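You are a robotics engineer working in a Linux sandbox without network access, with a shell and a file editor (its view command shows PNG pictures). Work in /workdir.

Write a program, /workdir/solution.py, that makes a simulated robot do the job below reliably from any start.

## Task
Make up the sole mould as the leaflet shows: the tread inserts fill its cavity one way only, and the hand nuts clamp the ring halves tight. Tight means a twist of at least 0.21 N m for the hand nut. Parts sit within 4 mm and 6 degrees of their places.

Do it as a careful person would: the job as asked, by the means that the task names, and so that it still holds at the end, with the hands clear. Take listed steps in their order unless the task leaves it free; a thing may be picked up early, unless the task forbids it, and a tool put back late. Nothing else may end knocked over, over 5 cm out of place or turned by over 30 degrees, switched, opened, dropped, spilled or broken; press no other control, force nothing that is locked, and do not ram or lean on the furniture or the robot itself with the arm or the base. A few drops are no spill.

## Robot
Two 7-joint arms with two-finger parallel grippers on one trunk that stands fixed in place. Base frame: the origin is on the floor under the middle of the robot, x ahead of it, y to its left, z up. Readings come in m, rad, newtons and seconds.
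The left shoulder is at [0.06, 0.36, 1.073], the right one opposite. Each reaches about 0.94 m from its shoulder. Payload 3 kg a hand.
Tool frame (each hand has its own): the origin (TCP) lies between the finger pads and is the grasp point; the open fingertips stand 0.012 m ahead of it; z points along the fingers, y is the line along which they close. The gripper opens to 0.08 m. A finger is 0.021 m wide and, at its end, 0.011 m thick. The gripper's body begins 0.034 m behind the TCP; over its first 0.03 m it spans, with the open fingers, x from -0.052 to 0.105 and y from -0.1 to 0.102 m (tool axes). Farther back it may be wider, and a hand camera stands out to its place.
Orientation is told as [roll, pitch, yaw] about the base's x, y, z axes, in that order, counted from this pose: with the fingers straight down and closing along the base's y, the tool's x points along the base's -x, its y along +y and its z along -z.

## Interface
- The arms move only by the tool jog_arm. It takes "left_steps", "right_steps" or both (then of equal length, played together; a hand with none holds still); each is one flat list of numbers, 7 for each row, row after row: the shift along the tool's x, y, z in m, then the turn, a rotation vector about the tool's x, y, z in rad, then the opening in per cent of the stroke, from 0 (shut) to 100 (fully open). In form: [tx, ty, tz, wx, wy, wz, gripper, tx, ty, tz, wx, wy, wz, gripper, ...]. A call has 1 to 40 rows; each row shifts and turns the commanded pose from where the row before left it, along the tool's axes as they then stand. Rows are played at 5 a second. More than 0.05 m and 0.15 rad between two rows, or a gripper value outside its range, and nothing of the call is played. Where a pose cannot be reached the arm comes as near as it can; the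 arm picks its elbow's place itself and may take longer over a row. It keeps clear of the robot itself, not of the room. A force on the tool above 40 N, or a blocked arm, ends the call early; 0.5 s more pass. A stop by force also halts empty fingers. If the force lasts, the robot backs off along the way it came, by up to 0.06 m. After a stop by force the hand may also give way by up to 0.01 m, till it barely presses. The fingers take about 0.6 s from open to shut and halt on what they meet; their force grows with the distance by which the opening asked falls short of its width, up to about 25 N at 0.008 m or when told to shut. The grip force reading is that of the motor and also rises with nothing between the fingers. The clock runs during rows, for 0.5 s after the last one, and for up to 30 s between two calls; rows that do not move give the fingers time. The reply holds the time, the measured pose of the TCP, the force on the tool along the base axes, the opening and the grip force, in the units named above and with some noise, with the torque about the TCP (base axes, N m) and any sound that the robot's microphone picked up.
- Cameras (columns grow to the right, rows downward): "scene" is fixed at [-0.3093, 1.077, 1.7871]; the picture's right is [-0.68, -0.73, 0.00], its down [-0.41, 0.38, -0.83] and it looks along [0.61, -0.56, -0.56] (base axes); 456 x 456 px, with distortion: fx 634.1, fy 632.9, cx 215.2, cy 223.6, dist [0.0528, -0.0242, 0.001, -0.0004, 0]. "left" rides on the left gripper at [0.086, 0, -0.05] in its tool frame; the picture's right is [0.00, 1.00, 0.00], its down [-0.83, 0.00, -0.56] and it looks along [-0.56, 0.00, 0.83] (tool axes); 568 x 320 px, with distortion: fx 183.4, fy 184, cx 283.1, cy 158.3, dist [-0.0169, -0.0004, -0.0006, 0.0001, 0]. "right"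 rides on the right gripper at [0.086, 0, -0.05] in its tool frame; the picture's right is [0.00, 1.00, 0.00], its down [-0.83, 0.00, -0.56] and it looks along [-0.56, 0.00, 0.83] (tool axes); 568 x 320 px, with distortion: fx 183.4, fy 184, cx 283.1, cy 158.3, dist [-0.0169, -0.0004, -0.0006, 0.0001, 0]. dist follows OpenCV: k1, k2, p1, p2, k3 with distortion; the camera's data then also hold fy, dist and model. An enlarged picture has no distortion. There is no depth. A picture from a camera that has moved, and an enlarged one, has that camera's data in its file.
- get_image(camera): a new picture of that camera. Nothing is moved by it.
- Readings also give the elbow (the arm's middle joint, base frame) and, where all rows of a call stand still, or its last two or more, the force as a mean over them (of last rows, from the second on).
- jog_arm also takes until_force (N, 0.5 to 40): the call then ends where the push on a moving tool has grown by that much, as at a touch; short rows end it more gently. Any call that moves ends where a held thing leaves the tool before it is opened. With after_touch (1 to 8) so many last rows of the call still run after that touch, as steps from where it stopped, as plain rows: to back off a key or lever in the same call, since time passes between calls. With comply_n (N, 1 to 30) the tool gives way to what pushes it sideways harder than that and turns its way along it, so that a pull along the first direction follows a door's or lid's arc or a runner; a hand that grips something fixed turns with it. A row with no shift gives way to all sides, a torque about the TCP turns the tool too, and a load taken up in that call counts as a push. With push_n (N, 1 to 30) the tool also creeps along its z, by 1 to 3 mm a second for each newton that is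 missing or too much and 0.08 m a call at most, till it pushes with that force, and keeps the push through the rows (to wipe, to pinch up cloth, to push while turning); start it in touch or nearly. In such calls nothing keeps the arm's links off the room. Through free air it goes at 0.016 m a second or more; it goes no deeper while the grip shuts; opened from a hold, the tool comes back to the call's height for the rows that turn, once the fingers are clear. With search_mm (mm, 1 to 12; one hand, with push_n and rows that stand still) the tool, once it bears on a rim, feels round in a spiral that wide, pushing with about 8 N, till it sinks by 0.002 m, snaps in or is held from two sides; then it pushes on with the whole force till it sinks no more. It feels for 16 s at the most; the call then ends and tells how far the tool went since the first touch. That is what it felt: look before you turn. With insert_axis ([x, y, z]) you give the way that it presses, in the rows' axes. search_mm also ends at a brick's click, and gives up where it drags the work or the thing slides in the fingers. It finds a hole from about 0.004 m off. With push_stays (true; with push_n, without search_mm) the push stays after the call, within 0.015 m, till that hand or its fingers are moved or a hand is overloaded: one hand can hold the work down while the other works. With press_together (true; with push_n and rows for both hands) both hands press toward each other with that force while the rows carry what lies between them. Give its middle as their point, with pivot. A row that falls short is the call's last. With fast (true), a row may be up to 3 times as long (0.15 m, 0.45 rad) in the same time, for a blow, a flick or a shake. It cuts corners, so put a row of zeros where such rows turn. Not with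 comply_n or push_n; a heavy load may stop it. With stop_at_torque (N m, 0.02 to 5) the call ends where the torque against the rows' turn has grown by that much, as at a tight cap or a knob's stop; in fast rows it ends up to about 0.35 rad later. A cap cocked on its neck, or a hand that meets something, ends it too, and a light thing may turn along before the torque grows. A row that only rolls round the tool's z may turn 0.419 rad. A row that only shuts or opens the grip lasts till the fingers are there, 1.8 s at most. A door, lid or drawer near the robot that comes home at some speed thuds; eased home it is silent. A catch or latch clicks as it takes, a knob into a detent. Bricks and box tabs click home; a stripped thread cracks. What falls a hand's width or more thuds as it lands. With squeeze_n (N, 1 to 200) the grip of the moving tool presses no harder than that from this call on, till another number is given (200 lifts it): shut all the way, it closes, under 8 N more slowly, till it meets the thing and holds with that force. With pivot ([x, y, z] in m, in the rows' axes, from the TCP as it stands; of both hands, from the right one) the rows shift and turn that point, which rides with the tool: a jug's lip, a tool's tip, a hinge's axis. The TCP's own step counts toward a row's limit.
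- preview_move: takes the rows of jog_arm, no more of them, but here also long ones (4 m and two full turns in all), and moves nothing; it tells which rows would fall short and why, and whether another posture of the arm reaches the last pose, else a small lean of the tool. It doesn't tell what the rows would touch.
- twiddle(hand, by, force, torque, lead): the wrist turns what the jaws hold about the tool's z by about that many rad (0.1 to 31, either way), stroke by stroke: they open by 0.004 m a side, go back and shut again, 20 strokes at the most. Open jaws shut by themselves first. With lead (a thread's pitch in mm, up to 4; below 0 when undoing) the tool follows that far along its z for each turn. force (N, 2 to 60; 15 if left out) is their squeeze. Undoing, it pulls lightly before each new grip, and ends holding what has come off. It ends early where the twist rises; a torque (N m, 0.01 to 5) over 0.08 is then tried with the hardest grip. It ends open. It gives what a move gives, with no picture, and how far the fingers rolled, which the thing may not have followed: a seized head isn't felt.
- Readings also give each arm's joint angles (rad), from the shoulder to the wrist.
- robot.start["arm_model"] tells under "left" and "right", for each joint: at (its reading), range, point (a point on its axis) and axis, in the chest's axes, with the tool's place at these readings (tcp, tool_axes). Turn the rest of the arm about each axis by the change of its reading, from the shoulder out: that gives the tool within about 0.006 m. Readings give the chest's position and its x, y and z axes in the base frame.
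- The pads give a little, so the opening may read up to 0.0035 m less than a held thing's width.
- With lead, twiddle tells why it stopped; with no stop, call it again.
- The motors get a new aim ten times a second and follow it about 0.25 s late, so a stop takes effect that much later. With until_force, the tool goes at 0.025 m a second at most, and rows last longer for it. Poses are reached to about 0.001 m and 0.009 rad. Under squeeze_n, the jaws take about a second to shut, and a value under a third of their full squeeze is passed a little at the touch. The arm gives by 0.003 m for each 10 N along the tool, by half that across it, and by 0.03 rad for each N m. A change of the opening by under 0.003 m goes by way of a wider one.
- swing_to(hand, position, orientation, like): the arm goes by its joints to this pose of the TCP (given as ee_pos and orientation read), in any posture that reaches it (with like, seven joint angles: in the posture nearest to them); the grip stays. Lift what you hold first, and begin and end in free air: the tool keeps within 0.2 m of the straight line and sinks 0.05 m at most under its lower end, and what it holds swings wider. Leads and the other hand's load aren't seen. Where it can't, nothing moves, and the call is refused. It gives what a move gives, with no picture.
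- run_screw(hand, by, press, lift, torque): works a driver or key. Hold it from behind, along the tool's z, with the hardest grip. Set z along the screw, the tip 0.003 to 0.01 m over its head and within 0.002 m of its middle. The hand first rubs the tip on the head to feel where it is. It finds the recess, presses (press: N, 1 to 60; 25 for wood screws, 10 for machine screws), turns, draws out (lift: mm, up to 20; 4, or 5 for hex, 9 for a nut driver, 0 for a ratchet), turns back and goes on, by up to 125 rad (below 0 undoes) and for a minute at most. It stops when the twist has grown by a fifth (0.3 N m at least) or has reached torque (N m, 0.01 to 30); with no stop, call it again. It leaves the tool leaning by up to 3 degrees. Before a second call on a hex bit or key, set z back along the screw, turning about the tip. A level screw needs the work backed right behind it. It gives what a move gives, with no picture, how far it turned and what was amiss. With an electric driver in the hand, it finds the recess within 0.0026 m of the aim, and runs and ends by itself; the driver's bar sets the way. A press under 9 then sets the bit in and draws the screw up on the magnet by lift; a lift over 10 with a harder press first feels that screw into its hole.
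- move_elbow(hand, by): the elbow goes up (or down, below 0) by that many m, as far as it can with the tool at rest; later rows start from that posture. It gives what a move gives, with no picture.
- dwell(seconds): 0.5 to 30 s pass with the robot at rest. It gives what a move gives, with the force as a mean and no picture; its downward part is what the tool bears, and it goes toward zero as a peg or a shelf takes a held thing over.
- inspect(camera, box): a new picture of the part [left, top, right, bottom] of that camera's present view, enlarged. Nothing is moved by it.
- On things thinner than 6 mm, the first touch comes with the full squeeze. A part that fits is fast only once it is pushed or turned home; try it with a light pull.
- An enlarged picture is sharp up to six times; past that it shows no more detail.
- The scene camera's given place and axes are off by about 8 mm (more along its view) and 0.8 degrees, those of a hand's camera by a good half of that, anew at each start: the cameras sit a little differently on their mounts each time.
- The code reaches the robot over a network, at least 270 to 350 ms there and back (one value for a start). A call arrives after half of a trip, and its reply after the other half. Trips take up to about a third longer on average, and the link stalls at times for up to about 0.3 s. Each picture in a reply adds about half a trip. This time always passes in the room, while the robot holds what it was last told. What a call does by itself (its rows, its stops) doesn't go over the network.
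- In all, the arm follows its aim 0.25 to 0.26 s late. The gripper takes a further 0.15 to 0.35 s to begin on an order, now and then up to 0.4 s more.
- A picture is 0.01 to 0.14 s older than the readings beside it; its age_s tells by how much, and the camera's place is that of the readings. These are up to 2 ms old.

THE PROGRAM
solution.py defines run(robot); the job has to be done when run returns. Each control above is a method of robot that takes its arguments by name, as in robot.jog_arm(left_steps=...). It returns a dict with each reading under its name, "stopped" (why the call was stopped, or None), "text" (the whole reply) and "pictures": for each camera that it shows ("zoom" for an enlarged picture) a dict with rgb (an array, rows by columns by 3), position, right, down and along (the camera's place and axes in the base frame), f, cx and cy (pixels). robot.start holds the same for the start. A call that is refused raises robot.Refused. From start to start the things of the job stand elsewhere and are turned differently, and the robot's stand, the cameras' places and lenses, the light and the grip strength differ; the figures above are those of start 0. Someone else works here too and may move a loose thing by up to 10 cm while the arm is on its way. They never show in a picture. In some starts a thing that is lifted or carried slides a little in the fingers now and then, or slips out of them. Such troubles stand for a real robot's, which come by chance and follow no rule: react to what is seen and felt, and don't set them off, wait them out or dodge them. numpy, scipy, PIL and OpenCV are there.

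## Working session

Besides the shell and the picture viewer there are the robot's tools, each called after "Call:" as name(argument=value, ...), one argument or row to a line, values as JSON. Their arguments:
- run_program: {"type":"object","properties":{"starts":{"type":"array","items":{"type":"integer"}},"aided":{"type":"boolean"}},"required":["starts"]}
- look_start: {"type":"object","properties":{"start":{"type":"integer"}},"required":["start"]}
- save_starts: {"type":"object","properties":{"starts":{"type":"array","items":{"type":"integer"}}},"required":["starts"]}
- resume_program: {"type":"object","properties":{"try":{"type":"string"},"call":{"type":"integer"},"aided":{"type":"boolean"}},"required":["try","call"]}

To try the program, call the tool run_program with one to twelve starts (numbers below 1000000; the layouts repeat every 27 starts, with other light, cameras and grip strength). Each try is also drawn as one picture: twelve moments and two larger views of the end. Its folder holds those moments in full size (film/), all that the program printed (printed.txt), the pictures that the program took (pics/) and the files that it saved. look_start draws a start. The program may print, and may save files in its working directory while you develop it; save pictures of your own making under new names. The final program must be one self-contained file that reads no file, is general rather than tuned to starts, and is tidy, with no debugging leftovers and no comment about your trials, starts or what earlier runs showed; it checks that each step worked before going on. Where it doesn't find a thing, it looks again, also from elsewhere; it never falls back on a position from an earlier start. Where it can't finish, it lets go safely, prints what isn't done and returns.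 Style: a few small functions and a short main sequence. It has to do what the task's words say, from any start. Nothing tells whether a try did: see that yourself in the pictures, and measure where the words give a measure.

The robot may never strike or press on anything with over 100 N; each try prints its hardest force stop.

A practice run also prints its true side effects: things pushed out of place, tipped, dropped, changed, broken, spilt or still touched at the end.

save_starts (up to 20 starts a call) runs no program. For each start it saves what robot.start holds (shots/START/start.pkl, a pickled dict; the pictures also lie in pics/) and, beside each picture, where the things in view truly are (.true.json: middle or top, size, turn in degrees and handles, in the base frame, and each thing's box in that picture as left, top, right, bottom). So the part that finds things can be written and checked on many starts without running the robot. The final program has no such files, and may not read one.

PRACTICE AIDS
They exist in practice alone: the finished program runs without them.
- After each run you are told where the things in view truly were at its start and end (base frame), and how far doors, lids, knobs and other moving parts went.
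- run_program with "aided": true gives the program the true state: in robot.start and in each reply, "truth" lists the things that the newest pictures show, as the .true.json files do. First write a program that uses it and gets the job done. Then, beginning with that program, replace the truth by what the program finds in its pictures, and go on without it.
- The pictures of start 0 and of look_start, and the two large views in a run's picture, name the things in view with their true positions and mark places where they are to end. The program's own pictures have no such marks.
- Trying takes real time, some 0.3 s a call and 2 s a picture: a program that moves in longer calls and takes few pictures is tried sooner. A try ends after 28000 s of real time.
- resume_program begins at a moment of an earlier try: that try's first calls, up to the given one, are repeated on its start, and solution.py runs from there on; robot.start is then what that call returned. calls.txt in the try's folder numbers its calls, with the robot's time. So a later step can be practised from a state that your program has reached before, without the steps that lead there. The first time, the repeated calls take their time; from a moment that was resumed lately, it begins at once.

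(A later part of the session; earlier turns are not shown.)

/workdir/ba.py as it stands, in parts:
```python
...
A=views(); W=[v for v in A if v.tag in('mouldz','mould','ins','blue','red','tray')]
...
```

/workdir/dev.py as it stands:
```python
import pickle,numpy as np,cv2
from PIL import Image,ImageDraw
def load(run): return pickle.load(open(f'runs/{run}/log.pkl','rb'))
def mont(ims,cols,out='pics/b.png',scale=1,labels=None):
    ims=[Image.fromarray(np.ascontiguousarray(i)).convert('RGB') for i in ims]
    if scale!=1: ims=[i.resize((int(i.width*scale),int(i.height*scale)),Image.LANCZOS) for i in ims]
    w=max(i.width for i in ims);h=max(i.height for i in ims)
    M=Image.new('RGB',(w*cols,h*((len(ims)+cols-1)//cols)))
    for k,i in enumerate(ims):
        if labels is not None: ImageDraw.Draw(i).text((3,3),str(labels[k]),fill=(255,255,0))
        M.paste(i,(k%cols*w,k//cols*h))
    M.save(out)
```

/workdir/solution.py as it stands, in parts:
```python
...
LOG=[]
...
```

```bash
cd /workdir; python -c "
import pickle
s=pickle.load(open('shots/1/start.pkl','rb'))
print(s.keys()); print(s['text'][:3000])
import pprint; pprint.pprint(s['arm_model'],compact=True,width=200)
L=pickle.load(open('layout.pkl','rb')); print(L.keys() if hasattr(L,'keys') else type(L))
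"; cat shots/1/pics/000_left.true.json | head -c 1500
```

```text
dict_keys(['stopped', 'text', 'time_s', 'left_ee_pos', 'left_orientation', 'left_contact_force', 'left_ft_torque', 'left_gripper_width', 'left_finger_force', 'left_joint angles', 'left_elbow', 'right_ee_pos', 'right_orientation', 'right_contact_force', 'right_ft_torque', 'right_gripper_width', 'right_finger_force', 'right_joint angles', 'right_elbow', 'chest position', 'chest axes', 'pictures'])
time_s: 0.0
left_ee_pos: [0.6235, 0.3033, 1.105]
left_orientation: [0.002, 0.0, 0.0]
left_contact_force: [-0.6, 0.0, -0.2]
left_ft_torque: [0.02, -0.01, 0.04]
left_gripper_width: 0.0797
left_finger_force: 0.0
left_joint angles: [0.101, 0.033, 0.0, 1.941, 0.0, 1.168, 0.101]
left_elbow: [0.1515, 0.3526, 1.3863]
right_ee_pos: [0.5748, -0.145, 1.0291]
right_orientation: [-0.001, 0.001, 0.001]
right_contact_force: [0.7, -0.4, 0.2]
right_ft_torque: [-0.03, 0.04, -0.02]
right_gripper_width: 0.08
right_finger_force: 0.1
right_joint angles: [0.309, 0.072, 0.089, 2.087, -0.007, 0.981, 0.401]
right_elbow: [0.1552, -0.322, 1.3816]
chest position: [-0.0015, 0.0002, 1.0732]
chest axes: [[1.0, 0.0, 0.0], [0.0, 1.0, 0.0], [0.0, 0.0, 1.0]]
{"time_s": 0.0, "things": [{"name": "heel tip insert", "centre": [0.722, 0.331, 0.75], "size": [0.044, 0.059, 0.021], "yaw": 72.0, "tilt": 0, "foot_top_z": [0.74, 0.761], "box": [287, 114, 309, 136]}, {"name": "heel insert", "centre": [0.843, 0.251, 0.75], "size": [0.044, 0.06, 0.021], "yaw": -58.0, "tilt": 0, "foot_top_z": [0.74, 0.761], "box": [253, 153, 275, 174]}, {"name": "waist insert", "centre": [0.634, 0.417, 0.75], "size": [0.058, 0.072, 0.021], "yaw": -77.0, "tilt": 0, "foot_top_z": [0.74, 0.761], "box": [325, 68, 352, 105]}, {"name": "size plug", "centre": [0.645, -0.32, 0.767], "size":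 [0.014, 0.014, 0.022], "yaw": -83.0, "tilt": 0, "foot_top_z": [0.756, 0.778], "box": [-11, 91, 5, 101]}, {"name": "ball insert", "centre": [0.931, 0.32, 0.75], "size": [0.042, 0.041, 0.021], "yaw": 28.0, "tilt": 0, "foot_top_z": [0.74, 0.761], "box": [280, 182, 298, 196]}, {"name": "ball insert", "centre": [0.648, 0.25, 0.75], "size": [0.035, 0.043, 0.021], "yaw": -35.0, "tilt": 0, "foot_top_z": [0.74, 0.761], "box": [249, 79, 269, 103]}, {"name": "tread insert", "centre": [0.739, 0.42, 0.75], "size": [0.036, 0.044, 0.021], "yaw": -116.0, "tilt": 0, "foot_top_z": [0.74, 0.761], "box": [321, 122, 342, 140]}, {"name": "tread insert", "centre": [0.833, 0.336, 0.75], "size": [0.044, 0.04, 0.021], "yaw": 157.0, "tilt": 0, "foot_top_z": [0.74, 0.761], "box": [287, 153, 304, 170]}, {"name": "toe insert", "centre": [0.61, 0.324, 0.75], "size": [0.045, 0.041, 0.021], "yaw": -126.0, "tilt": 0Traceback (most recent call last):
  File "<string>", line 5, in <module>
    import pprint; pprint.pprint(s['arm_model'],compact=True,width=200)
                                 ~^^^^^^^^^^^^^
KeyError: 'arm_model'
```

```bash
cd /workdir; python -c "
from dev import *
L=load('007_start1')
idx=[0,7,15,22,29,33,53,57,61,66]
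mont([L[i]['pic']['rgb'] for i in idx],3,labels=idx)
L=load('009_start1')
idx=[9,10,11,12,13,14,15,16,17,18,20,22]
mont([L[i]['pic']['rgb'] for i in idx],3,out='pics/c.png',labels=[L[i]['tag'] for i in idx])
"; python - <<'E'
import pickle
L=pickle.load(open('/workdir/layout.pkl','rb')); print(type(L)); 
print({k:(type(v),len(v)) for k,v in L.items()})
E
cat runs/002*/printed.txt | head -c 4000
```

```text
<class 'dict'>
{'cav': (<class 'numpy.ndarray'>, 270), 'P': (<class 'dict'>, 9), 'K': (<class 'dict'>, 9), 'hole': (<class 'numpy.ndarray'>, 2)}
{'stopped': None, 'time_s': 0.0, 'left_ee_pos': [0.6235, 0.3033, 1.105], 'left_orientation': [0.002, 0.0, 0.0], 'left_contact_force': [-0.6, 0.0, -0.2], 'left_ft_torque': [0.02, -0.01, 0.04], 'left_gripper_width': 0.0797, 'left_finger_force': 0.0, 'left_joint angles': [0.101, 0.033, 0.0, 1.941, 0.0, 1.168, 0.101], 'left_elbow': [0.1515, 0.3526, 1.3863], 'right_ee_pos': [0.5748, -0.145, 1.0291], 'right_orientation': [-0.001, 0.001, 0.001], 'right_contact_force': [0.7, -0.4, 0.2], 'right_ft_torque': [-0.03, 0.04, -0.02], 'right_gripper_width': 0.08, 'right_finger_force': 0.1, 'right_joint angles': [0.309, 0.072, 0.089, 2.087, -0.007, 0.981, 0.401], 'right_elbow': [0.1552, -0.322, 1.3816], 'chest position': [-0.0015, 0.0002, 1.0732], 'chest axes': [[1.0, 0.0, 0.0], [0.0, 1.0, 0.0], [0.0, 0.0, 1.0]], 'truth': [{'name': 'heel tip insert', 'centre': [0.722, 0.331, 0.75], 'size': [0.044, 0.059, 0.021], 'yaw': 72.0, 'tilt': 0, 'foot_top_z': [0.74, 0.761]}, {'name': 'heel insert', 'centre': [0.843, 0.251, 0.75], 'size': [0.044, 0.06, 0.021], 'yaw': -58.0, 'tilt': 0, 'foot_top_z': [0.74, 0.761]}, {'name': 'waist insert', 'centre': [0.634, 0.417, 0.75], 'size': [0.058, 0.072, 0.021], 'yaw': -77.0, 'tilt': 0, 'foot_top_z': [0.74, 0.761]},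 {'name': 'size plug', 'centre': [0.645, -0.32, 0.767], 'size': [0.014, 0.014, 0.022], 'yaw': -83.0, 'tilt': 0, 'foot_top_z': [0.756, 0.778]}, {'name': 'ball insert', 'centre': [0.931, 0.32, 0.75], 'size': [0.042, 0.041, 0.021], 'yaw': 28.0, 'tilt': 0, 'foot_top_z': [0.74, 0.761]}, {'name': 'ball insert', 'centre': [0.648, 0.25, 0.75], 'size': [0.035, 0.043, 0.021], 'yaw': -35.0, 'tilt': 0, 'foot_top_z': [0.74, 0.761]}, {'name': 'tread insert', 'centre': [0.739, 0.42, 0.75], 'size': [0.036, 0.044, 0.021], 'yaw': -116.0, 'tilt': 0, 'foot_top_z': [0.74, 0.761]}, {'name': 'tread insert', 'centre': [0.833, 0.336, 0.75], 'size': [0.044, 0.04, 0.021], 'yaw': 157.0, 'tilt': 0, 'foot_top_z': [0.74, 0.761]}, {'name': 'toe insert', 'centre': [0.61, 0.324, 0.75], 'size': [0.045, 0.041, 0.021], 'yaw': -126.0, 'tilt': 0, 'foot_top_z': [0.74, 0.761]}, {'name': 'toe insert', 'centre': [0.755, 0.238, 0.75], 'size': [0.04, 0.033, 0.021], 'yaw': -88.0, 'tilt': 0, 'foot_top_z': [0.74, 0.761]}, {'name': 'guide pillar', 'centre': [0.698, -0.249, 0.763], 'size': [0.01, 0.01, 0.038], 'yaw': -90.0, 'tilt': 0, 'foot_top_z': [0.744, 0.782]}, {'name': 'guide pillar', 'centre': [0.698, -0.293, 0.763], 'size': [0.01, 0.01, 0.038], 'yaw': -90.0, 'tilt': 0, 'foot_top_z': [0.744, 0.782]}, {'name': 'guide pillar', 'centre': [0.698, -0.337, 0.763], 'size': [0.01, 0.01, 0.038], 'yaw': -90.0, 'tilt': 0, 'foot_top_z': [0.744, 0.782]}, {'name': 'guide pillar', 'centre': [0.698, -0.381, 0.763], 'size': [0.01, 0.01, 0.038], 'yaw': -90.0, 'tilt': 0, 'foot_top_z': [0.744, 0.782]}, {'name': 'ring half', 'centre': [0.892, 0.049, 0.755], 'size': [0.29, 0.087, 0.03], 'yaw': -76.0, 'tilt': 0, 'foot_top_z': [0.74, 0.77]}, {'name': 'ring half', 'centre': [0.912, -0.276, 0.755], 'size': [0.29, 0.076, 0.03], 'yaw': -80.0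, 'tilt': 0, 'foot_top_z': [0.74, 0.77]}], 'arm_model': {'left': {'at': [0.10193, 0.03246, -0.00052, 1.9415, 0.0, 1.16763, 0.10158], 'range': [[-2.86234, 2.86234], [-1.72788, 1.72788], [-2.86234, 2.86234], [0.10472, 3.03687], [-2.86234, 2.86234], [-0.57596, 3.12414], [-3.64774, 2.07694]], 'point': [[0.06, 0.36, 0.0], [0.06, 0.36, 0.0], [0.0702, 0.359, 0.3158], [0.1523, 0.3506, 0.3132], [0.5358, 0.3115, 0.2384], [0.5358, 0.3115, 0.2384], [0.6234, 0.3026, 0.1314]], 'axis': [[0.0, 0.0, -1.0], [0.1018, 0.9948, 0.0], [-0.0323, 0.0033, -0.9995], [0.1014, 0.9949, 0.0], [-0.9151, 0.0932, 0.3923], [0.1014, 0.9949, 0.0], [0.0001, 0.0, 1.0]], 'slides': [False, False, False, False, False, False, False], 'tcp': [0.6234, 0.3026, 0.0314], 'tool_axes': [[-1.0, 0.0, 0.0001], [0.0, 1.0, 0.0], [-0.0001, 0.0, -1.0]]}, 'right': {'at': [0.30823, 0.07243, 0.08849, 2.08794, -0.00768, 0.98157, 0.40055], 'range': [[-2.86234, 2.86234], [-1.72788, 1.72788], [-2.86234
```

View /workdir/pics/b.png

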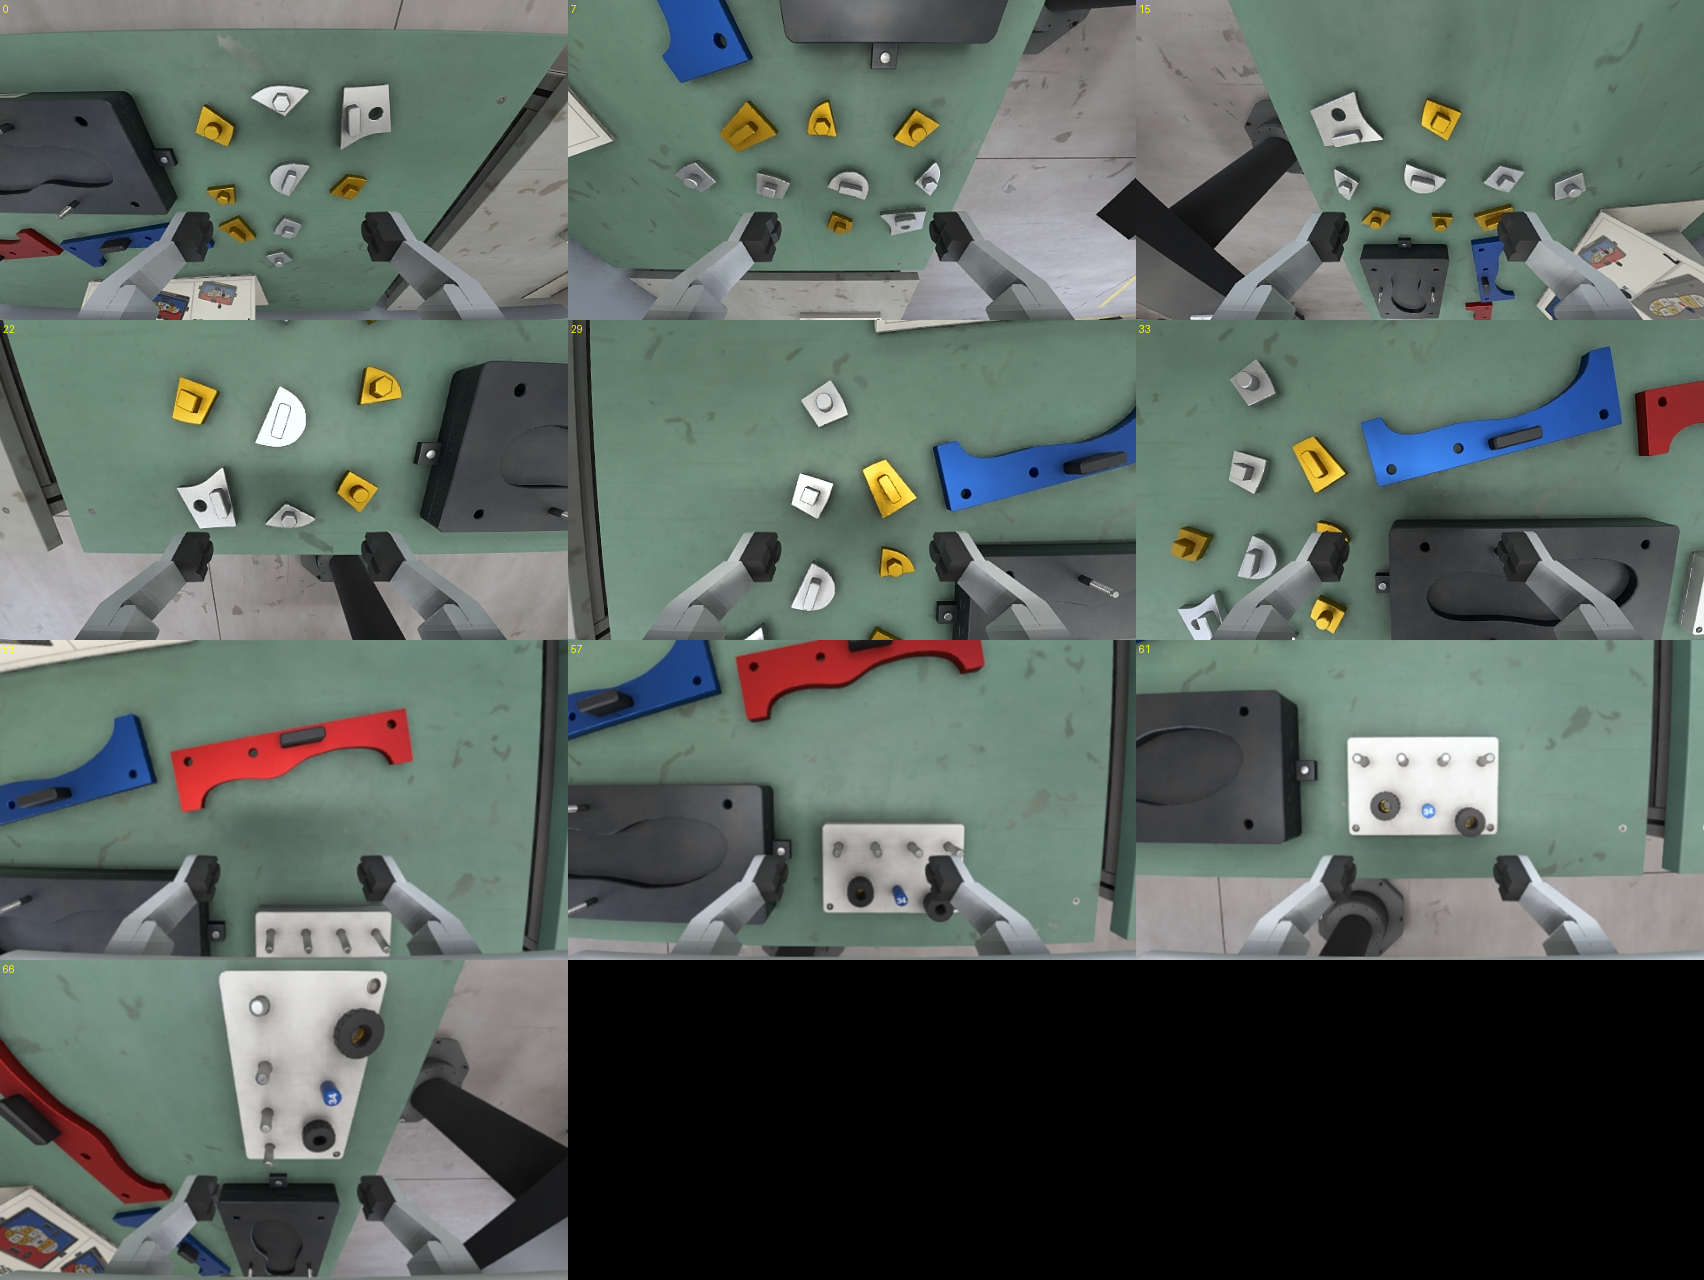

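View /workdir/pics/c.png

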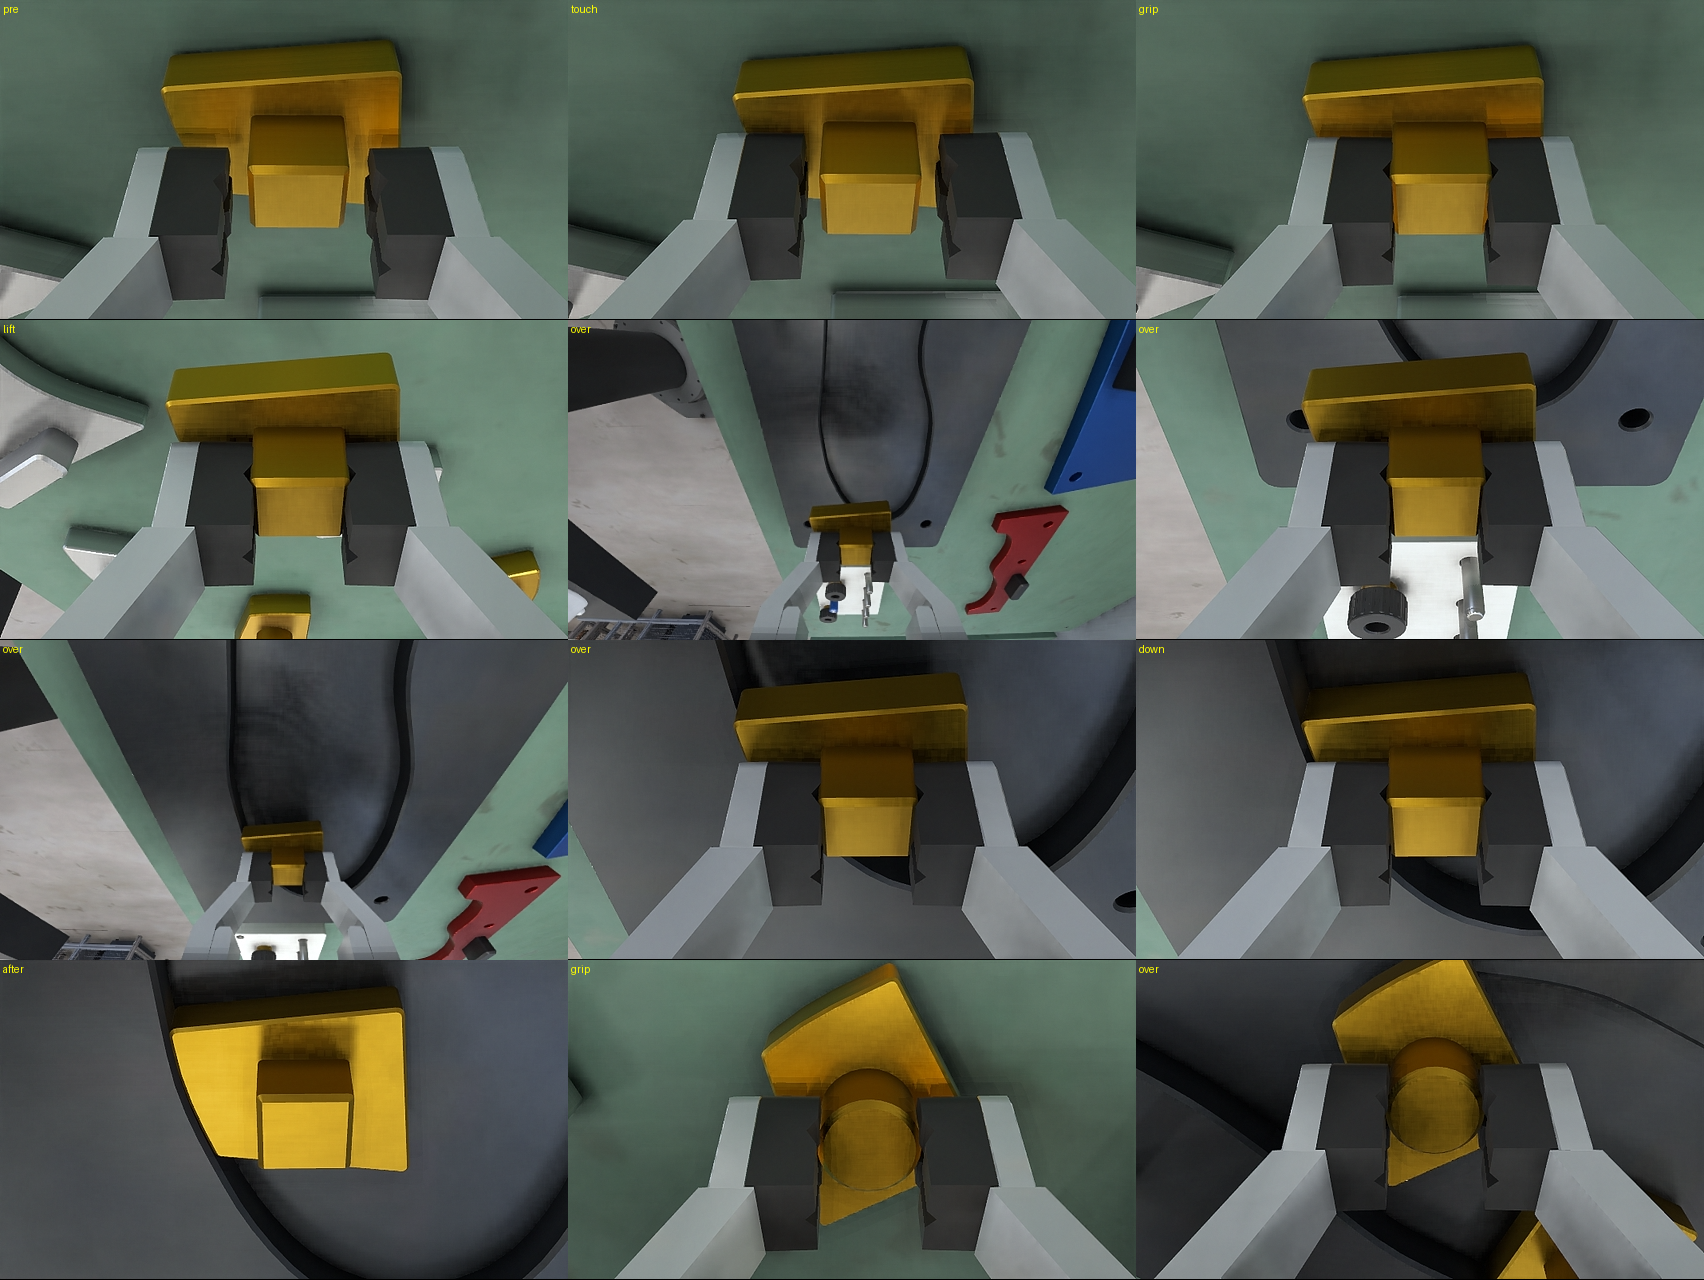

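```bash
cd /workdir; mkdir -p old; mv r?.py ba.py old/; cat > proto_base.py <<'E'
import numpy as np, cv2, pickle
from scipy.spatial.transform import Rotation as Rot
np.set_printoptions(precision=1,suppress=True,linewidth=200)
DOWN=np.diag([-1.,1.,-1.]); PI=np.pi
CAM=np.array([0.086,0,-0.05]); LOG=[]
def attitude(yaw,lean=0.,roll=0.): return Rot.from_euler('xyz',[roll,lean,yaw]).as_matrix()@DOWN
def Rz(a): return Rot.from_euler('z',a).as_matrix()
def wrap(a): return (a+PI)%(2*PI)-PI
UP=np.array([0,0,1.])
KEY={(0.044,0.059):'heel_tip',(0.044,0.06):'heel',(0.058,0.072):'waist',(0.014,0.014):'plug',(0.042,0.041):'ball_near',(0.035,0.043):'ball_far',(0.036,0.044):'tread_near',(0.044,0.04):'tread_far',(0.045,0.041):'toe_near',(0.04,0.033):'toe_far',(0.29,0.087):'blue',(0.29,0.076):'red'}
TR={}
def note(r):
    for t in r.get('truth',[]):
        k=KEY.get(tuple(t['size'][:2]))
        if k: TR[k]=t
    TR['pillars']=[t for t in r.get('truth',[]) if t['name']=='guide pillar']
class Arm:
    def __init__(s,robot,side):
        s.robot,s.side=robot,side; s.sign=1 if side=='left' else -1; s.yaw=0.; s.opening=0.08
        s.shoulder=np.array([0.06,0.36*s.sign,1.073]); s.read(robot.start)
        s.yaw=s.legal(s.pos,s.yaw,0) if s.legal(s.pos,s.yaw,0) is not None else s.yaw
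        if s.width<0.075: s.opening=0 if robot.start[s.side+'_finger_force']>5 else s.width
    def read(s,r):
        s.r=r; s.pos=np.array(r[s.side+'_ee_pos']); o=r[s.side+'_orientation']; s.R=attitude(o[2],o[1],o[0]); s.lean=o[1]; s.yaw+=wrap(o[2]-s.yaw)
        s.force=np.array(r[s.side+'_contact_force']); s.torque=np.array(r[s.side+'_ft_torque']); s.width=r[s.side+'_gripper_width']
        for l in r['text'].split('\n'):
            if not l.startswith(('left_','right_','time_s','chest')) and l.strip(): print('   !!',l[:400])
        return r
    def show(s,tag,ref=None):
        print(' ',tag,'t=%.1f'%s.r['time_s'],(s.pos-(0 if ref is None else ref))*1e3,'F',s.force,'w %.1f'%(s.width*1e3),s.r[s.side+'_finger_force'])
    def legal(s,p,yaw,margin=0.1):
        az=np.arctan2(p[1]-s.shoulder[1],p[0]-s.shoulder[0]); mid=az-0.785*s.sign; d=wrap(yaw-mid)
        return mid+d if abs(d)<2.86-margin else None
    def stretch(s,p,yaw,lean):
        z=attitude(yaw,lean)[:,2]; d=p-0.207*z-s.shoulder; a=d@z
        return np.hypot(a,np.linalg.norm(d-a*z)-0.088)
    def jog(s,rows,**k):
        for i in range(0,len(rows),40):
            r=s.read(s.robot.jog_arm(**{s.side+'_steps':[float(v) for row in rows[i:i+40] for v in (*row,s.opening/0.0008)]},**k))
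            if r['stopped']: break
        return r
    def go(s,p,yaw=None,lean=None,exact=False,**k):
        yaw=s.yaw if yaw is None else yaw; lean=s.lean if lean is None else lean
        for _ in range(3):
            d=np.array(p)-s.pos; n=int(max(1,np.ceil(np.linalg.norm(d)/0.04),np.ceil(np.hypot(yaw-s.yaw,lean-s.lean)/0.13)))
            rows=[]; R=s.R
            for i in range(1,n+1):
                Q=attitude(s.yaw+(yaw-s.yaw)*i/n,s.lean+(lean-s.lean)*i/n)
                rows.append([*(R.T@d/n),*Rot.from_matrix(R.T@Q).as_rotvec()]); R=Q
            s.yaw=yaw; r=s.jog(rows+[[0]*6]*exact,**k)
            if not exact or (np.linalg.norm(p-s.pos)<0.001 and Rot.from_matrix(s.R.T@R).magnitude()<0.006): break
        return r
    def shift(s,d,step=0.04,**k):
        d=np.array(d,float); n=int(max(1,np.ceil(np.linalg.norm(d)/step)))
        return s.jog([[*(s.R.T@d/n),0,0,0]]*n,**k)
    def grip(s,w,**k):
        s.opening=w; return s.jog([[0]*6],**k)
    def shot(s,tag,P=None,half=0.04):
        if P is None: r=s.robot.get_image(camera=s.side); pic=r['pictures'][s.side]
        else:
            q=np.array([s.R[:,1],s.R@[-0.827,0,-0.562],s.R@[-0.562,0,0.827]])@(np.array(P)-s.pos-s.R@CAM)
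            u,v=283.1+183.4*q[0]/q[2],158.3+183.4*q[1]/q[2]; h=min(159,half*183.4/q[2])
            u=np.clip(u,h*1.775,568-h*1.775); v=np.clip(v,h,320-h)
            r=s.robot.inspect(camera=s.side,box=[int(u-h*1.775),int(v-h),int(u+h*1.775),int(v+h)]); pic=r['pictures']['zoom']
        note(r)
        LOG.append(dict(tag=tag,side=s.side,pic=pic,pos=s.pos.copy(),R=s.R.copy(),width=s.width,truth=r.get('truth')))
        return pic
def dump(): pickle.dump(LOG,open('log.pkl','wb'))
MO=np.array([0.69,0,0.768]); MY=-PI/2
def mould(X,Y,Z=0): return MO+Rz(MY)@np.array([X,Y,Z])*1e-3
INS=dict(heel_tip=((-96.6,1.35),(-99,1.4),11,2,[0,-PI]),heel=((-62.6,-2.75),(-62.7,.3),11,2,[0,-PI]),waist=((-2.6,-1.2),(-17.5,-1.4),11,2,[0,-PI]),
 toe_far=((97.4,21.9),(101.2,23.6),15,6,[0,-PI]),toe_near=((95,-4.8),(99.7,-9.2),15,6,[0,-PI]),
 tread_far=((62.3,25),(63.1,23.8),15,4,[-PI/2]),tread_near=((62.5,-14.1),(63.5,-14.4),15,4,[-PI/2]),
 ball_far=((26.1,20.3),(25.6,20.4),16,24,[-PI/2]),ball_near=((26.65,-19.2),(25.4,-18),16,24,[-PI/2]))
E
cat > p1.py <<'E'
def knob(name):
    t=TR[name]; k,c=INS[name][:2]; yaw=np.radians(t['yaw'])
    return np.array([*t['centre'][:2],0.748])+Rz(yaw)@np.r_[np.subtract(k,c),0]*1e-3,yaw
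def pick(A,name,k,yaw,lean,w):
    tip=0.012*np.cos(lean)+0.008*np.sin(lean)
    p=k+[0,0,tip]; A.opening=0.034
    A.go(p+UP*0.055,yaw,lean,exact=True); A.shot(name+' hover',k,0.04)
    A.go(p+UP*0.005,yaw,lean,exact=True); A.show('pre',p)
    A.shift(-UP*0.01,0.001,until_force=2); A.show('touch',p)
    A.shift(UP*0.001); A.grip(0); A.show('grip',p); A.shot(name+' grip',k,0.03)
    z=A.pos[2]; A.shift(UP*0.06); A.shot(name+' lift',A.pos-UP*0.012,0.03)
    return z-0.740
def run(robot):
    L,R=Arm(robot,'left'),Arm(robot,'right'); note(robot.start)
    R.go([0.5,-0.4,1.05])
    for name,(K,C,w,n,yaws) in INS.items():
        print(name)
        for attempt in range(4):
            L.go([L.pos[0],L.pos[1],max(L.pos[2],0.86)]); L.go([0.72,0.31,0.93],-PI,0.5); L.shot(name+' over')
            k,yaw=knob(name)
            opts=[(y,L.legal(k,y+yaw-MY)) for y in yaws]; opts=[o for o in opts if o[1] is not None and L.stretch(k+UP*0.012,o[1],0)<0.714]
            if opts:
                yp,y=opts[0]; h=pick(L,name,k,y,0,w); break
            az=np.arctan2(k[1]-0.36,k[0]-0.06)
            y=min([az-PI+wrap(yaw-MY+2*PI*i/n-az+PI) for i in range(n)],key=lambda y:abs(y-az+PI-0.1))
            y=np.clip(y,az-PI-0.3,az-PI+0.4)
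            lean=next((l for l in np.arange(0,0.7,0.1) if L.stretch(k+UP*0.012,y,l)<0.712),0.7)
            print(' stage',y,lean); h=pick(L,name,k,y,lean,w)
            y2=L.legal([0.72,0.3],y+np.clip(wrap(MY-yaw),-1,1)) or y
            L.go([0.72,0.30,0.82],y2,lean); L.go([0.72,0.30,0.745+h]); L.shift(-UP*0.012,0.001,until_force=3); L.show('set'); L.grip(0.03); L.shift(UP*0.06)
        tgt=mould(*K,-8)+UP*h
        L.go(tgt+UP*0.04,yp,0); L.go(tgt+UP*0.013,yp,0,exact=True); L.show('hover',tgt); L.shot(name+' above'); L.shot(name+' above',L.pos-UP*0.012,0.035)
        L.shift(-UP*0.017,0.001,until_force=5); L.show('down',tgt)
        if L.pos[2]-tgt[2]>0.0025:
            L.shot(name+' stuck',L.pos-UP*0.012,0.035)
            L.jog([[0]*6]*5,push_n=12,search_mm=4); L.show('search',tgt)
        L.shot(name+' in',L.pos-UP*0.012,0.035)
        L.grip(w*1e-3+0.006); L.shift(UP*0.06); L.shot(name+' after',tgt,0.04); print('  ',TR[name]['centre'],TR[name]['yaw'],TR[name]['tilt'],mould(*C)*1e3)
    dump()
E
cat proto_base.py p1.py > solution.py
```

```text
(no output)
```

Call:
run_program(
  starts=[1],
  aided=true,
)

```text
start 1: the program ran to its end; ended at 417 s after 271 calls; force stops 0; side effects: none; picture: runs/010_start1/film.png
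truly, at the start (base frame, m): heel tip insert middle [0.722, 0.331, 0.75], turned 72.0 degrees; heel insert middle [0.843, 0.251, 0.75], turned -58.0 degrees; waist insert middle [0.634, 0.417, 0.75], turned -77.0 degrees; size plug middle [0.645, -0.32, 0.767], turned -83.0 degrees; ball insert middle [0.931, 0.32, 0.75], turned 28.0 degrees; ball insert middle [0.648, 0.25, 0.75], turned -35.0 degrees; tread insert middle [0.739, 0.42, 0.75], turned -116.0 degrees; tread insert middle [0.833, 0.336, 0.75], turned 157.0 degrees; toe insert middle [0.61, 0.324, 0.75], turned -126.0 degrees; toe insert middle [0.755, 0.238, 0.75], turned -88.0 degrees; guide pillar middle [0.698, -0.249, 0.763], turned -90.0 degrees; guide pillar middle [0.698, -0.293, 0.763], turned -90.0 degrees; guide pillar middle [0.698, -0.337, 0.763], turned -90.0 degrees; guide pillar middle [0.698, -0.381, 0.763], turned -90.0 degrees; ring half middle [0.892, 0.049, 0.755], turned -76.0 degrees; ring half middle [0.912, -0.276, 0.755], turned -80.0 degrees
truly, at the end (base frame, m): heel tip insert middle [0.69, 0.1, 0.77], turned -89.0 degrees; heel insert middle [0.871, 0.264, 0.75], turned -57.0 degrees; waist insert middle [0.69, 0.02, 0.77], turned -90.0 degrees; size plug middle [0.645, -0.32, 0.767], turned -83.0 degrees; ball insert middle [0.673, -0.024, 0.77], turned -92.0 degrees; ball insert middle [0.712, -0.026, 0.77], turned -91.0 degrees; tread insert middle [0.674, -0.064, 0.775], turned -90.0 degrees; tread insert middle [0.709, -0.063, 0.77], turned -89.0 degrees; toe insert middle [0.682, -0.101, 0.77], turned -88.0 degrees; toe insert middle [0.715, -0.102, 0.77], turned -89.0 degrees; guide pillar middle [0.698, -0.249, 0.763], turned -90.0 degrees; guide pillar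 middle [0.698, -0.293, 0.763], turned -90.0 degrees; guide pillar middle [0.698, -0.337, 0.763], turned -90.0 degrees; guide pillar middle [0.698, -0.381, 0.763], turned -90.0 degrees; ring half middle [0.892, 0.049, 0.755], turned -76.0 degrees; ring half middle [0.912, -0.276, 0.755], turned -80.0 degrees
5 21.5
   !! left joints allow a turn about the tool's z of: [2.094, -6.283]
   !! left joints allow a turn about the tool's z of: [3.316, -6.283]
   !! left joints allow a turn about the tool's z of: [1.745, -6.283]
   !! left joints allow a turn about the tool's z of: [1.396, -5.934]
   !! left joints allow a turn about the tool's z of: [4.712, -1.92]
   !! left joints allow a turn about the tool's z of: [4.712, -1.92]
   !! left joints allow a turn about the tool's z of: [4.712, -1.92]
   !! left joints allow a turn about the tool's z of: [4.712, -1.92]
   !! left joints allow a turn about the tool's z of: [4.712, -1.92]
   !! left joints allow a turn about the tool's z of: [4.712, -1.92]
  pre t=389.0 [-0.4  0.1  4.5] F [-0.1 -0.3 -1.2] w 34.0 0.1
   !! left joints allow a turn about the tool's z of: [4.712, -1.92]
   !! stopped in row 5 (left hand): the force on the tool changed by as much as was asked; the commanded pose now lies on the row's line, as far along as the tool got
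  touch t=390.9 [ 0.5 -0.1  1.9] F [-0.2  0.4  0.5] w 34.0 0.0
   !! left joints allow a turn about the tool's z of: [4.712, -1.92]
   !! left joints allow a turn about the tool's z of: [4.712, -1.92]
  grip t=393.2 [-0.3  0.8  2.9] F [-0.4  0.1  0.3] w 15.9 22.0
   !! left joints allow a turn about the tool's z of: [4.712, -1.92]
   !! left joints allow a turn about the tool's z of: [2.967, -3.316]
   !! left joints allow a turn about the tool's z of: [2.967, -3.316]
   !! left joints allow a turn about the tool's z of: [2.967, -3.316]
   !! left joints allow a turn about the tool's z of: [2.967, -3.316]
  hover t=403.0 [ 1.3  2.8 13.5] F [-0.1  0.  -0.2] w 15.9 21.8
   !! left joints allow a turn about the tool's z of: [2.967, -3.316]
   !! stopped in row 9 (left hand): the force on the tool changed by as much as was asked; the commanded pose now lies on the row's line, as far along as the tool got
  down t=406.5 [0.3 1.4 8.8] F [-0.6 -0.7  1.1] w 15.9 22.6
   !! left joints allow a turn about the tool's z of: [3.142, -3.316]
   !! the left tool went since the first touch: [-0.0002, 0.0005, -0.0091]
   !! stopped in row 5 (left hand): it sank and bears again, or is held from two sides; the commanded pose is now the measured one
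  search t=412.9 [0.  1.1 0.1] F [0.2 0.  1.8] w 15.9 21.9
   !! left joints allow a turn about the tool's z of: [3.142, -3.316]
   !! left joints allow a turn about the tool's z of: [2.967, -3.316]
   [0.673, -0.024, 0.77] -92.0 0 [672.  -25.4 768. ]
```

```bash
cd /workdir; grep -v "joints allow" runs/010_start1/printed.txt | cut -c1-150
```

```text
heel_tip
  pre t=18.0 [-0.6 -0.6  5.1] F [-0.8  0.1  0.1] w 33.4 0.1
   !! stopped in row 5 (left hand): the force on the tool changed by as much as was asked; the commanded pose now lies on the row's line, as far along
  touch t=19.8 [-0.7 -1.4  0.7] F [ 0.3  0.2 -0.5] w 33.4 0.2
  grip t=22.2 [-0.3 -1.5  2.9] F [-0.2  0.2 -0.5] w 11.0 21.8
  hover t=34.1 [ 1.4 -0.2 10.8] F [ 0.1  0.3 -1. ] w 11.0 21.9
   !! stopped in row 16 (left hand): the force on the tool changed by as much as was asked; the commanded pose now lies on the row's line, as far alon
  down t=38.9 [ 0.4 -1.   0.8] F [-0.4  0.7 -0.6] w 11.0 22.2
   [0.69, 0.099, 0.77] -91.0 0 [691.4  99.  768. ]
heel
  pre t=62.0 [-0.3  1.   5.4] F [-0.8  0.2  0. ] w 33.8 0.1
   !! stopped in row 6 (left hand): the force on the tool changed by as much as was asked; the commanded pose now lies on the row's line, as far along
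  touch t=64.1 [0.9 0.  2.1] F [-0.2  0.6  0.3] w 34.1 0.7
  grip t=66.5 [ 0.4 -0.1  3.4] F [ 0.1 -0.2  0.1] w 0.0 17.4
  hover t=74.7 [-1.1  1.1 11.9] F [0.4 0.3 0.7] w 0.0 17.1
  down t=79.8 [ 0.6  0.2 -4.6] F [-0.4  0.1 -0.5] w 0.0 16.8
   [0.871, 0.264, 0.75] -57.0 0 [690.3  62.7 768. ]
waist
  pre t=103.5 [-2.   1.4  6.5] F [-0.2  0.1  0.2] w 34.3 0.1
   !! stopped in row 7 (left hand): the force on the tool changed by as much as was asked; the commanded pose now lies on the row's line, as far along
  touch t=105.7 [0.7 1.6 2.3] F [ 0.4 -0.3 -0.3] w 34.3 0.2
  grip t=108.1 [-0.   1.3  3.2] F [-0.1 -0.6  0.2] w 11.1 22.4
  hover t=115.5 [-0.1 -0.6 12.9] F [-0.4  0.4 -0.3] w 11.1 22.8
   !! stopped in row 9 (left hand): the force on the tool changed by as much as was asked; the commanded pose now lies on the row's line, as far along
  down t=119.2 [0.7 0.6 8.7] F [1.2 0.5 0.2] w 11.1 22.1
   !! the left tool went since the first touch: [0.0007, -0.001, -0.0081]
   !! stopped in row 5 (left hand): it sank and bears again, or is held from two sides; the commanded pose is now the measured one
  search t=122.4 [-0.1 -2.5 -0.9] F [-0.4  1.4 -0.5] w 11.1 22.3
   [0.69, 0.016, 0.77] -90.0 0 [688.6  17.5 768. ]
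toe_far
  pre t=145.8 [-0.4  2.6  4.8] F [-0.2  0.9 -0.2] w 34.1 0.0
   !! stopped in row 5 (left hand): the force on the tool changed by as much as was asked; the commanded pose now lies on the row's line, as far along
  touch t=147.6 [-1.9  1.5  1.1] F [ 0.  -0.2  0. ] w 34.1 0.0
  grip t=150.1 [-1.6  0.9  2.6] F [0.6 0.7 0.8] w 15.4 22.4
  hover t=158.5 [ 2.6 -0.1 14. ] F [ 0.6 -0.8 -1.3] w 15.4 22.1
   !! stopped in row 8 (left hand): the force on the tool changed by as much as was asked; the commanded pose now lies on the row's line, as far along
  down t=161.8 [ 1.   0.1 10.4] F [-0.6 -0.3  0.1] w 15.4 22.1
   !! the left tool went since the first touch: [-0.0013, 0.0009, -0.0093]
   !! stopped in row 5 (left hand): it sank and bears again, or is held from two sides; the commanded pose is now the measured one
  search t=165.2 [-1.1  0.3  0.6] F [-0.2  0.4  1.3] w 15.4 21.8
   [0.715, -0.102, 0.77] -89.0 0 [ 713.6 -101.2  768. ]
toe_near
  pre t=187.9 [ 0.2 -0.4  6.2] F [ 0.1  0.3 -0.6] w 34.3 0.0
   !! stopped in row 6 (left hand): the force on the tool changed by as much as was asked; the commanded pose now lies on the row's line, as far along
  touch t=189.8 [-0.9 -1.7  1.2] F [0.8 0.2 0.8] w 34.3 0.1
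  grip t=192.3 [-0.  -0.6  2.9] F [-0.6  0.4  0.7] w 14.8 22.1
  hover t=200.9 [-0.2  0.2 13. ] F [ 0.1  0.4 -0.2] w 14.8 22.6
   !! stopped in row 16 (left hand): the force on the tool changed by as much as was asked; the commanded pose now lies on the row's line, as far alon
  down t=205.8 [1.  0.3 0.9] F [0.1 0.7 0.7] w 14.8 21.6
   [0.682, -0.1, 0.77] -90.0 0 [680.8 -99.7 768. ]
tread_far
  pre t=225.4 [ 0.  -0.7  3.1] F [-0.7  0.5 -0.4] w 33.8 0.0
   !! stopped in row 4 (left hand): the force on the tool changed by as much as was asked; the commanded pose now lies on the row's line, as far along
  touch t=227.0 [ 0.8 -2.2  1.6] F [ 0.3 -0.7  0.8] w 33.8 0.0
  grip t=229.4 [ 0.2 -3.4  2.6] F [-0.3 -0.5 -0.3] w 14.5 22.2
  hover t=237.9 [ 0.1 -0.  13.2] F [ 0.3  0.1 -1.5] w 14.5 22.0
   !! stopped in row 10 (left hand): the force on the tool changed by as much as was asked; the commanded pose now lies on the row's line, as far alon
  down t=241.5 [-0.8  2.7  8.5] F [ 0.2 -0.1 -1.2] w 14.5 22.3
   !! the left tool went since the first touch: [-0.0085, 0.0048, -0.0001]
  search t=249.1 [-7.9  6.7  0. ] F [-1.1 -2.7  8.3] w 14.6 22.0
   [0.706, -0.058, 0.77] -89.0 0 [713.8 -63.1 768. ]
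tread_near
  pre t=269.1 [-0.3  2.3  5.1] F [-0.4 -0.6  0. ] w 33.6 0.0
   !! stopped in row 5 (left hand): the force on the tool changed by as much as was asked; the commanded pose now lies on the row's line, as far along
  touch t=270.9 [-0.1  0.   2.2] F [-0.5 -0.5  0.4] w 33.6 0.1
  grip t=273.3 [-1.1  0.6  2.3] F [-0.1 -0.2  0. ] w 15.2 21.9
  hover t=282.5 [-1.5 -1.5 13.9] F [ 0.2 -0.2 -1.6] w 15.2 21.8
   !! stopped in row 9 (left hand): the force on the tool changed by as much as was asked; the commanded pose now lies on the row's line, as far along
  down t=286.0 [ 0.1  0.  11.1] F [-0.7  0.3  0.7] w 15.2 22.5
   !! the left tool went since the first touch: [-0.0002, -0.0026, -0.0005]
  search t=303.8 [-0.4 -3.3  9.8] F [ 4.4 -0.4  7.3] w 15.3 22.1
   [0.674, -0.064, 0.775] -90.0 16 [675.6 -63.5 768. ]
ball_far
  pre t=324.2 [-0.9  1.3  4.3] F [-0.1 -0.1  0.6] w 33.8 0.1
   !! stopped in row 5 (left hand): the force on the tool changed by as much as was asked; the commanded pose now lies on the row's line, as far along
  touch t=326.0 [-0.1  0.1  1.5] F [-0.9  0.7  0.9] w 33.8 0.1
  grip t=328.4 [ 0.9 -0.2  2.4] F [ 0.2 -0.3  1.1] w 16.3 22.5
  hover t=336.6 [-0.3 -1.3 13.1] F [-0.6 -0.6 -2. ] w 16.3 22.0
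   !! stopped in row 16 (left hand): the force on the tool changed by as much as was asked; the commanded pose now lies on the row's line, as far alon
  down t=341.5 [-0.3 -1.1  0. ] F [-0.6  0.5  0.5] w 16.3 21.9
   [0.711, -0.026, 0.77] -90.0 0 [710.4 -25.6 768. ]
ball_near
 stage -3.17649923862968 0.6000000000000001
  pre t=359.1 [-0.3  0.9  4.6] F [-0.4  0.1 -0.2] w 33.9 0.0
   !! stopped in row 2 (left hand): the force on the tool changed by as much as was asked; the commanded pose now lies on the row's line, as far along
  touch t=360.4 [-0.8  1.3  3.6] F [-0.2 -0.5 -0.3] w 33.9 0.0
  grip t=362.7 [-1.3  1.2  3.7] F [ 0.5 -0.1  0. ] w 15.5 21.8
   !! stopped in row 6 (left hand): the force on the tool changed by as much as was asked; the commanded pose now lies on the row's line, as far along
  set t=370.2 [719.2 299.9 766.6] F [ 0.2 -0.1  0. ] w 15.5 21.5
  pre t=389.0 [-0.4  0.1  4.5] F [-0.1 -0.3 -1.2] w 34.0 0.1
   !! stopped in row 5 (left hand): the force on the tool changed by as much as was asked; the commanded pose now lies on the row's line, as far along
  touch t=390.9 [ 0.5 -0.1  1.9] F [-0.2  0.4  0.5] w 34.0 0.0
  grip t=393.2 [-0.3  0.8  2.9] F [-0.4  0.1  0.3] w 15.9 22.0
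  hover t=403.0 [ 1.3  2.8 13.5] F [-0.1  0.  -0.2] w 15.9 21.8
   !! stopped in row 9 (left hand): the force on the tool changed by as much as was asked; the commanded pose now lies on the row's line, as far along
  down t=406.5 [0.3 1.4 8.8] F [-0.6 -0.7  1.1] w 15.9 22.6
   !! the left tool went since the first touch: [-0.0002, 0.0005, -0.0091]
   !! stopped in row 5 (left hand): it sank and bears again, or is held from two sides; the commanded pose is now the measured one
  search t=412.9 [0.  1.1 0.1] F [0.2 0.  1.8] w 15.9 21.9
   [0.673, -0.024, 0.77] -92.0 0 [672.  -25.4 768. ]
```

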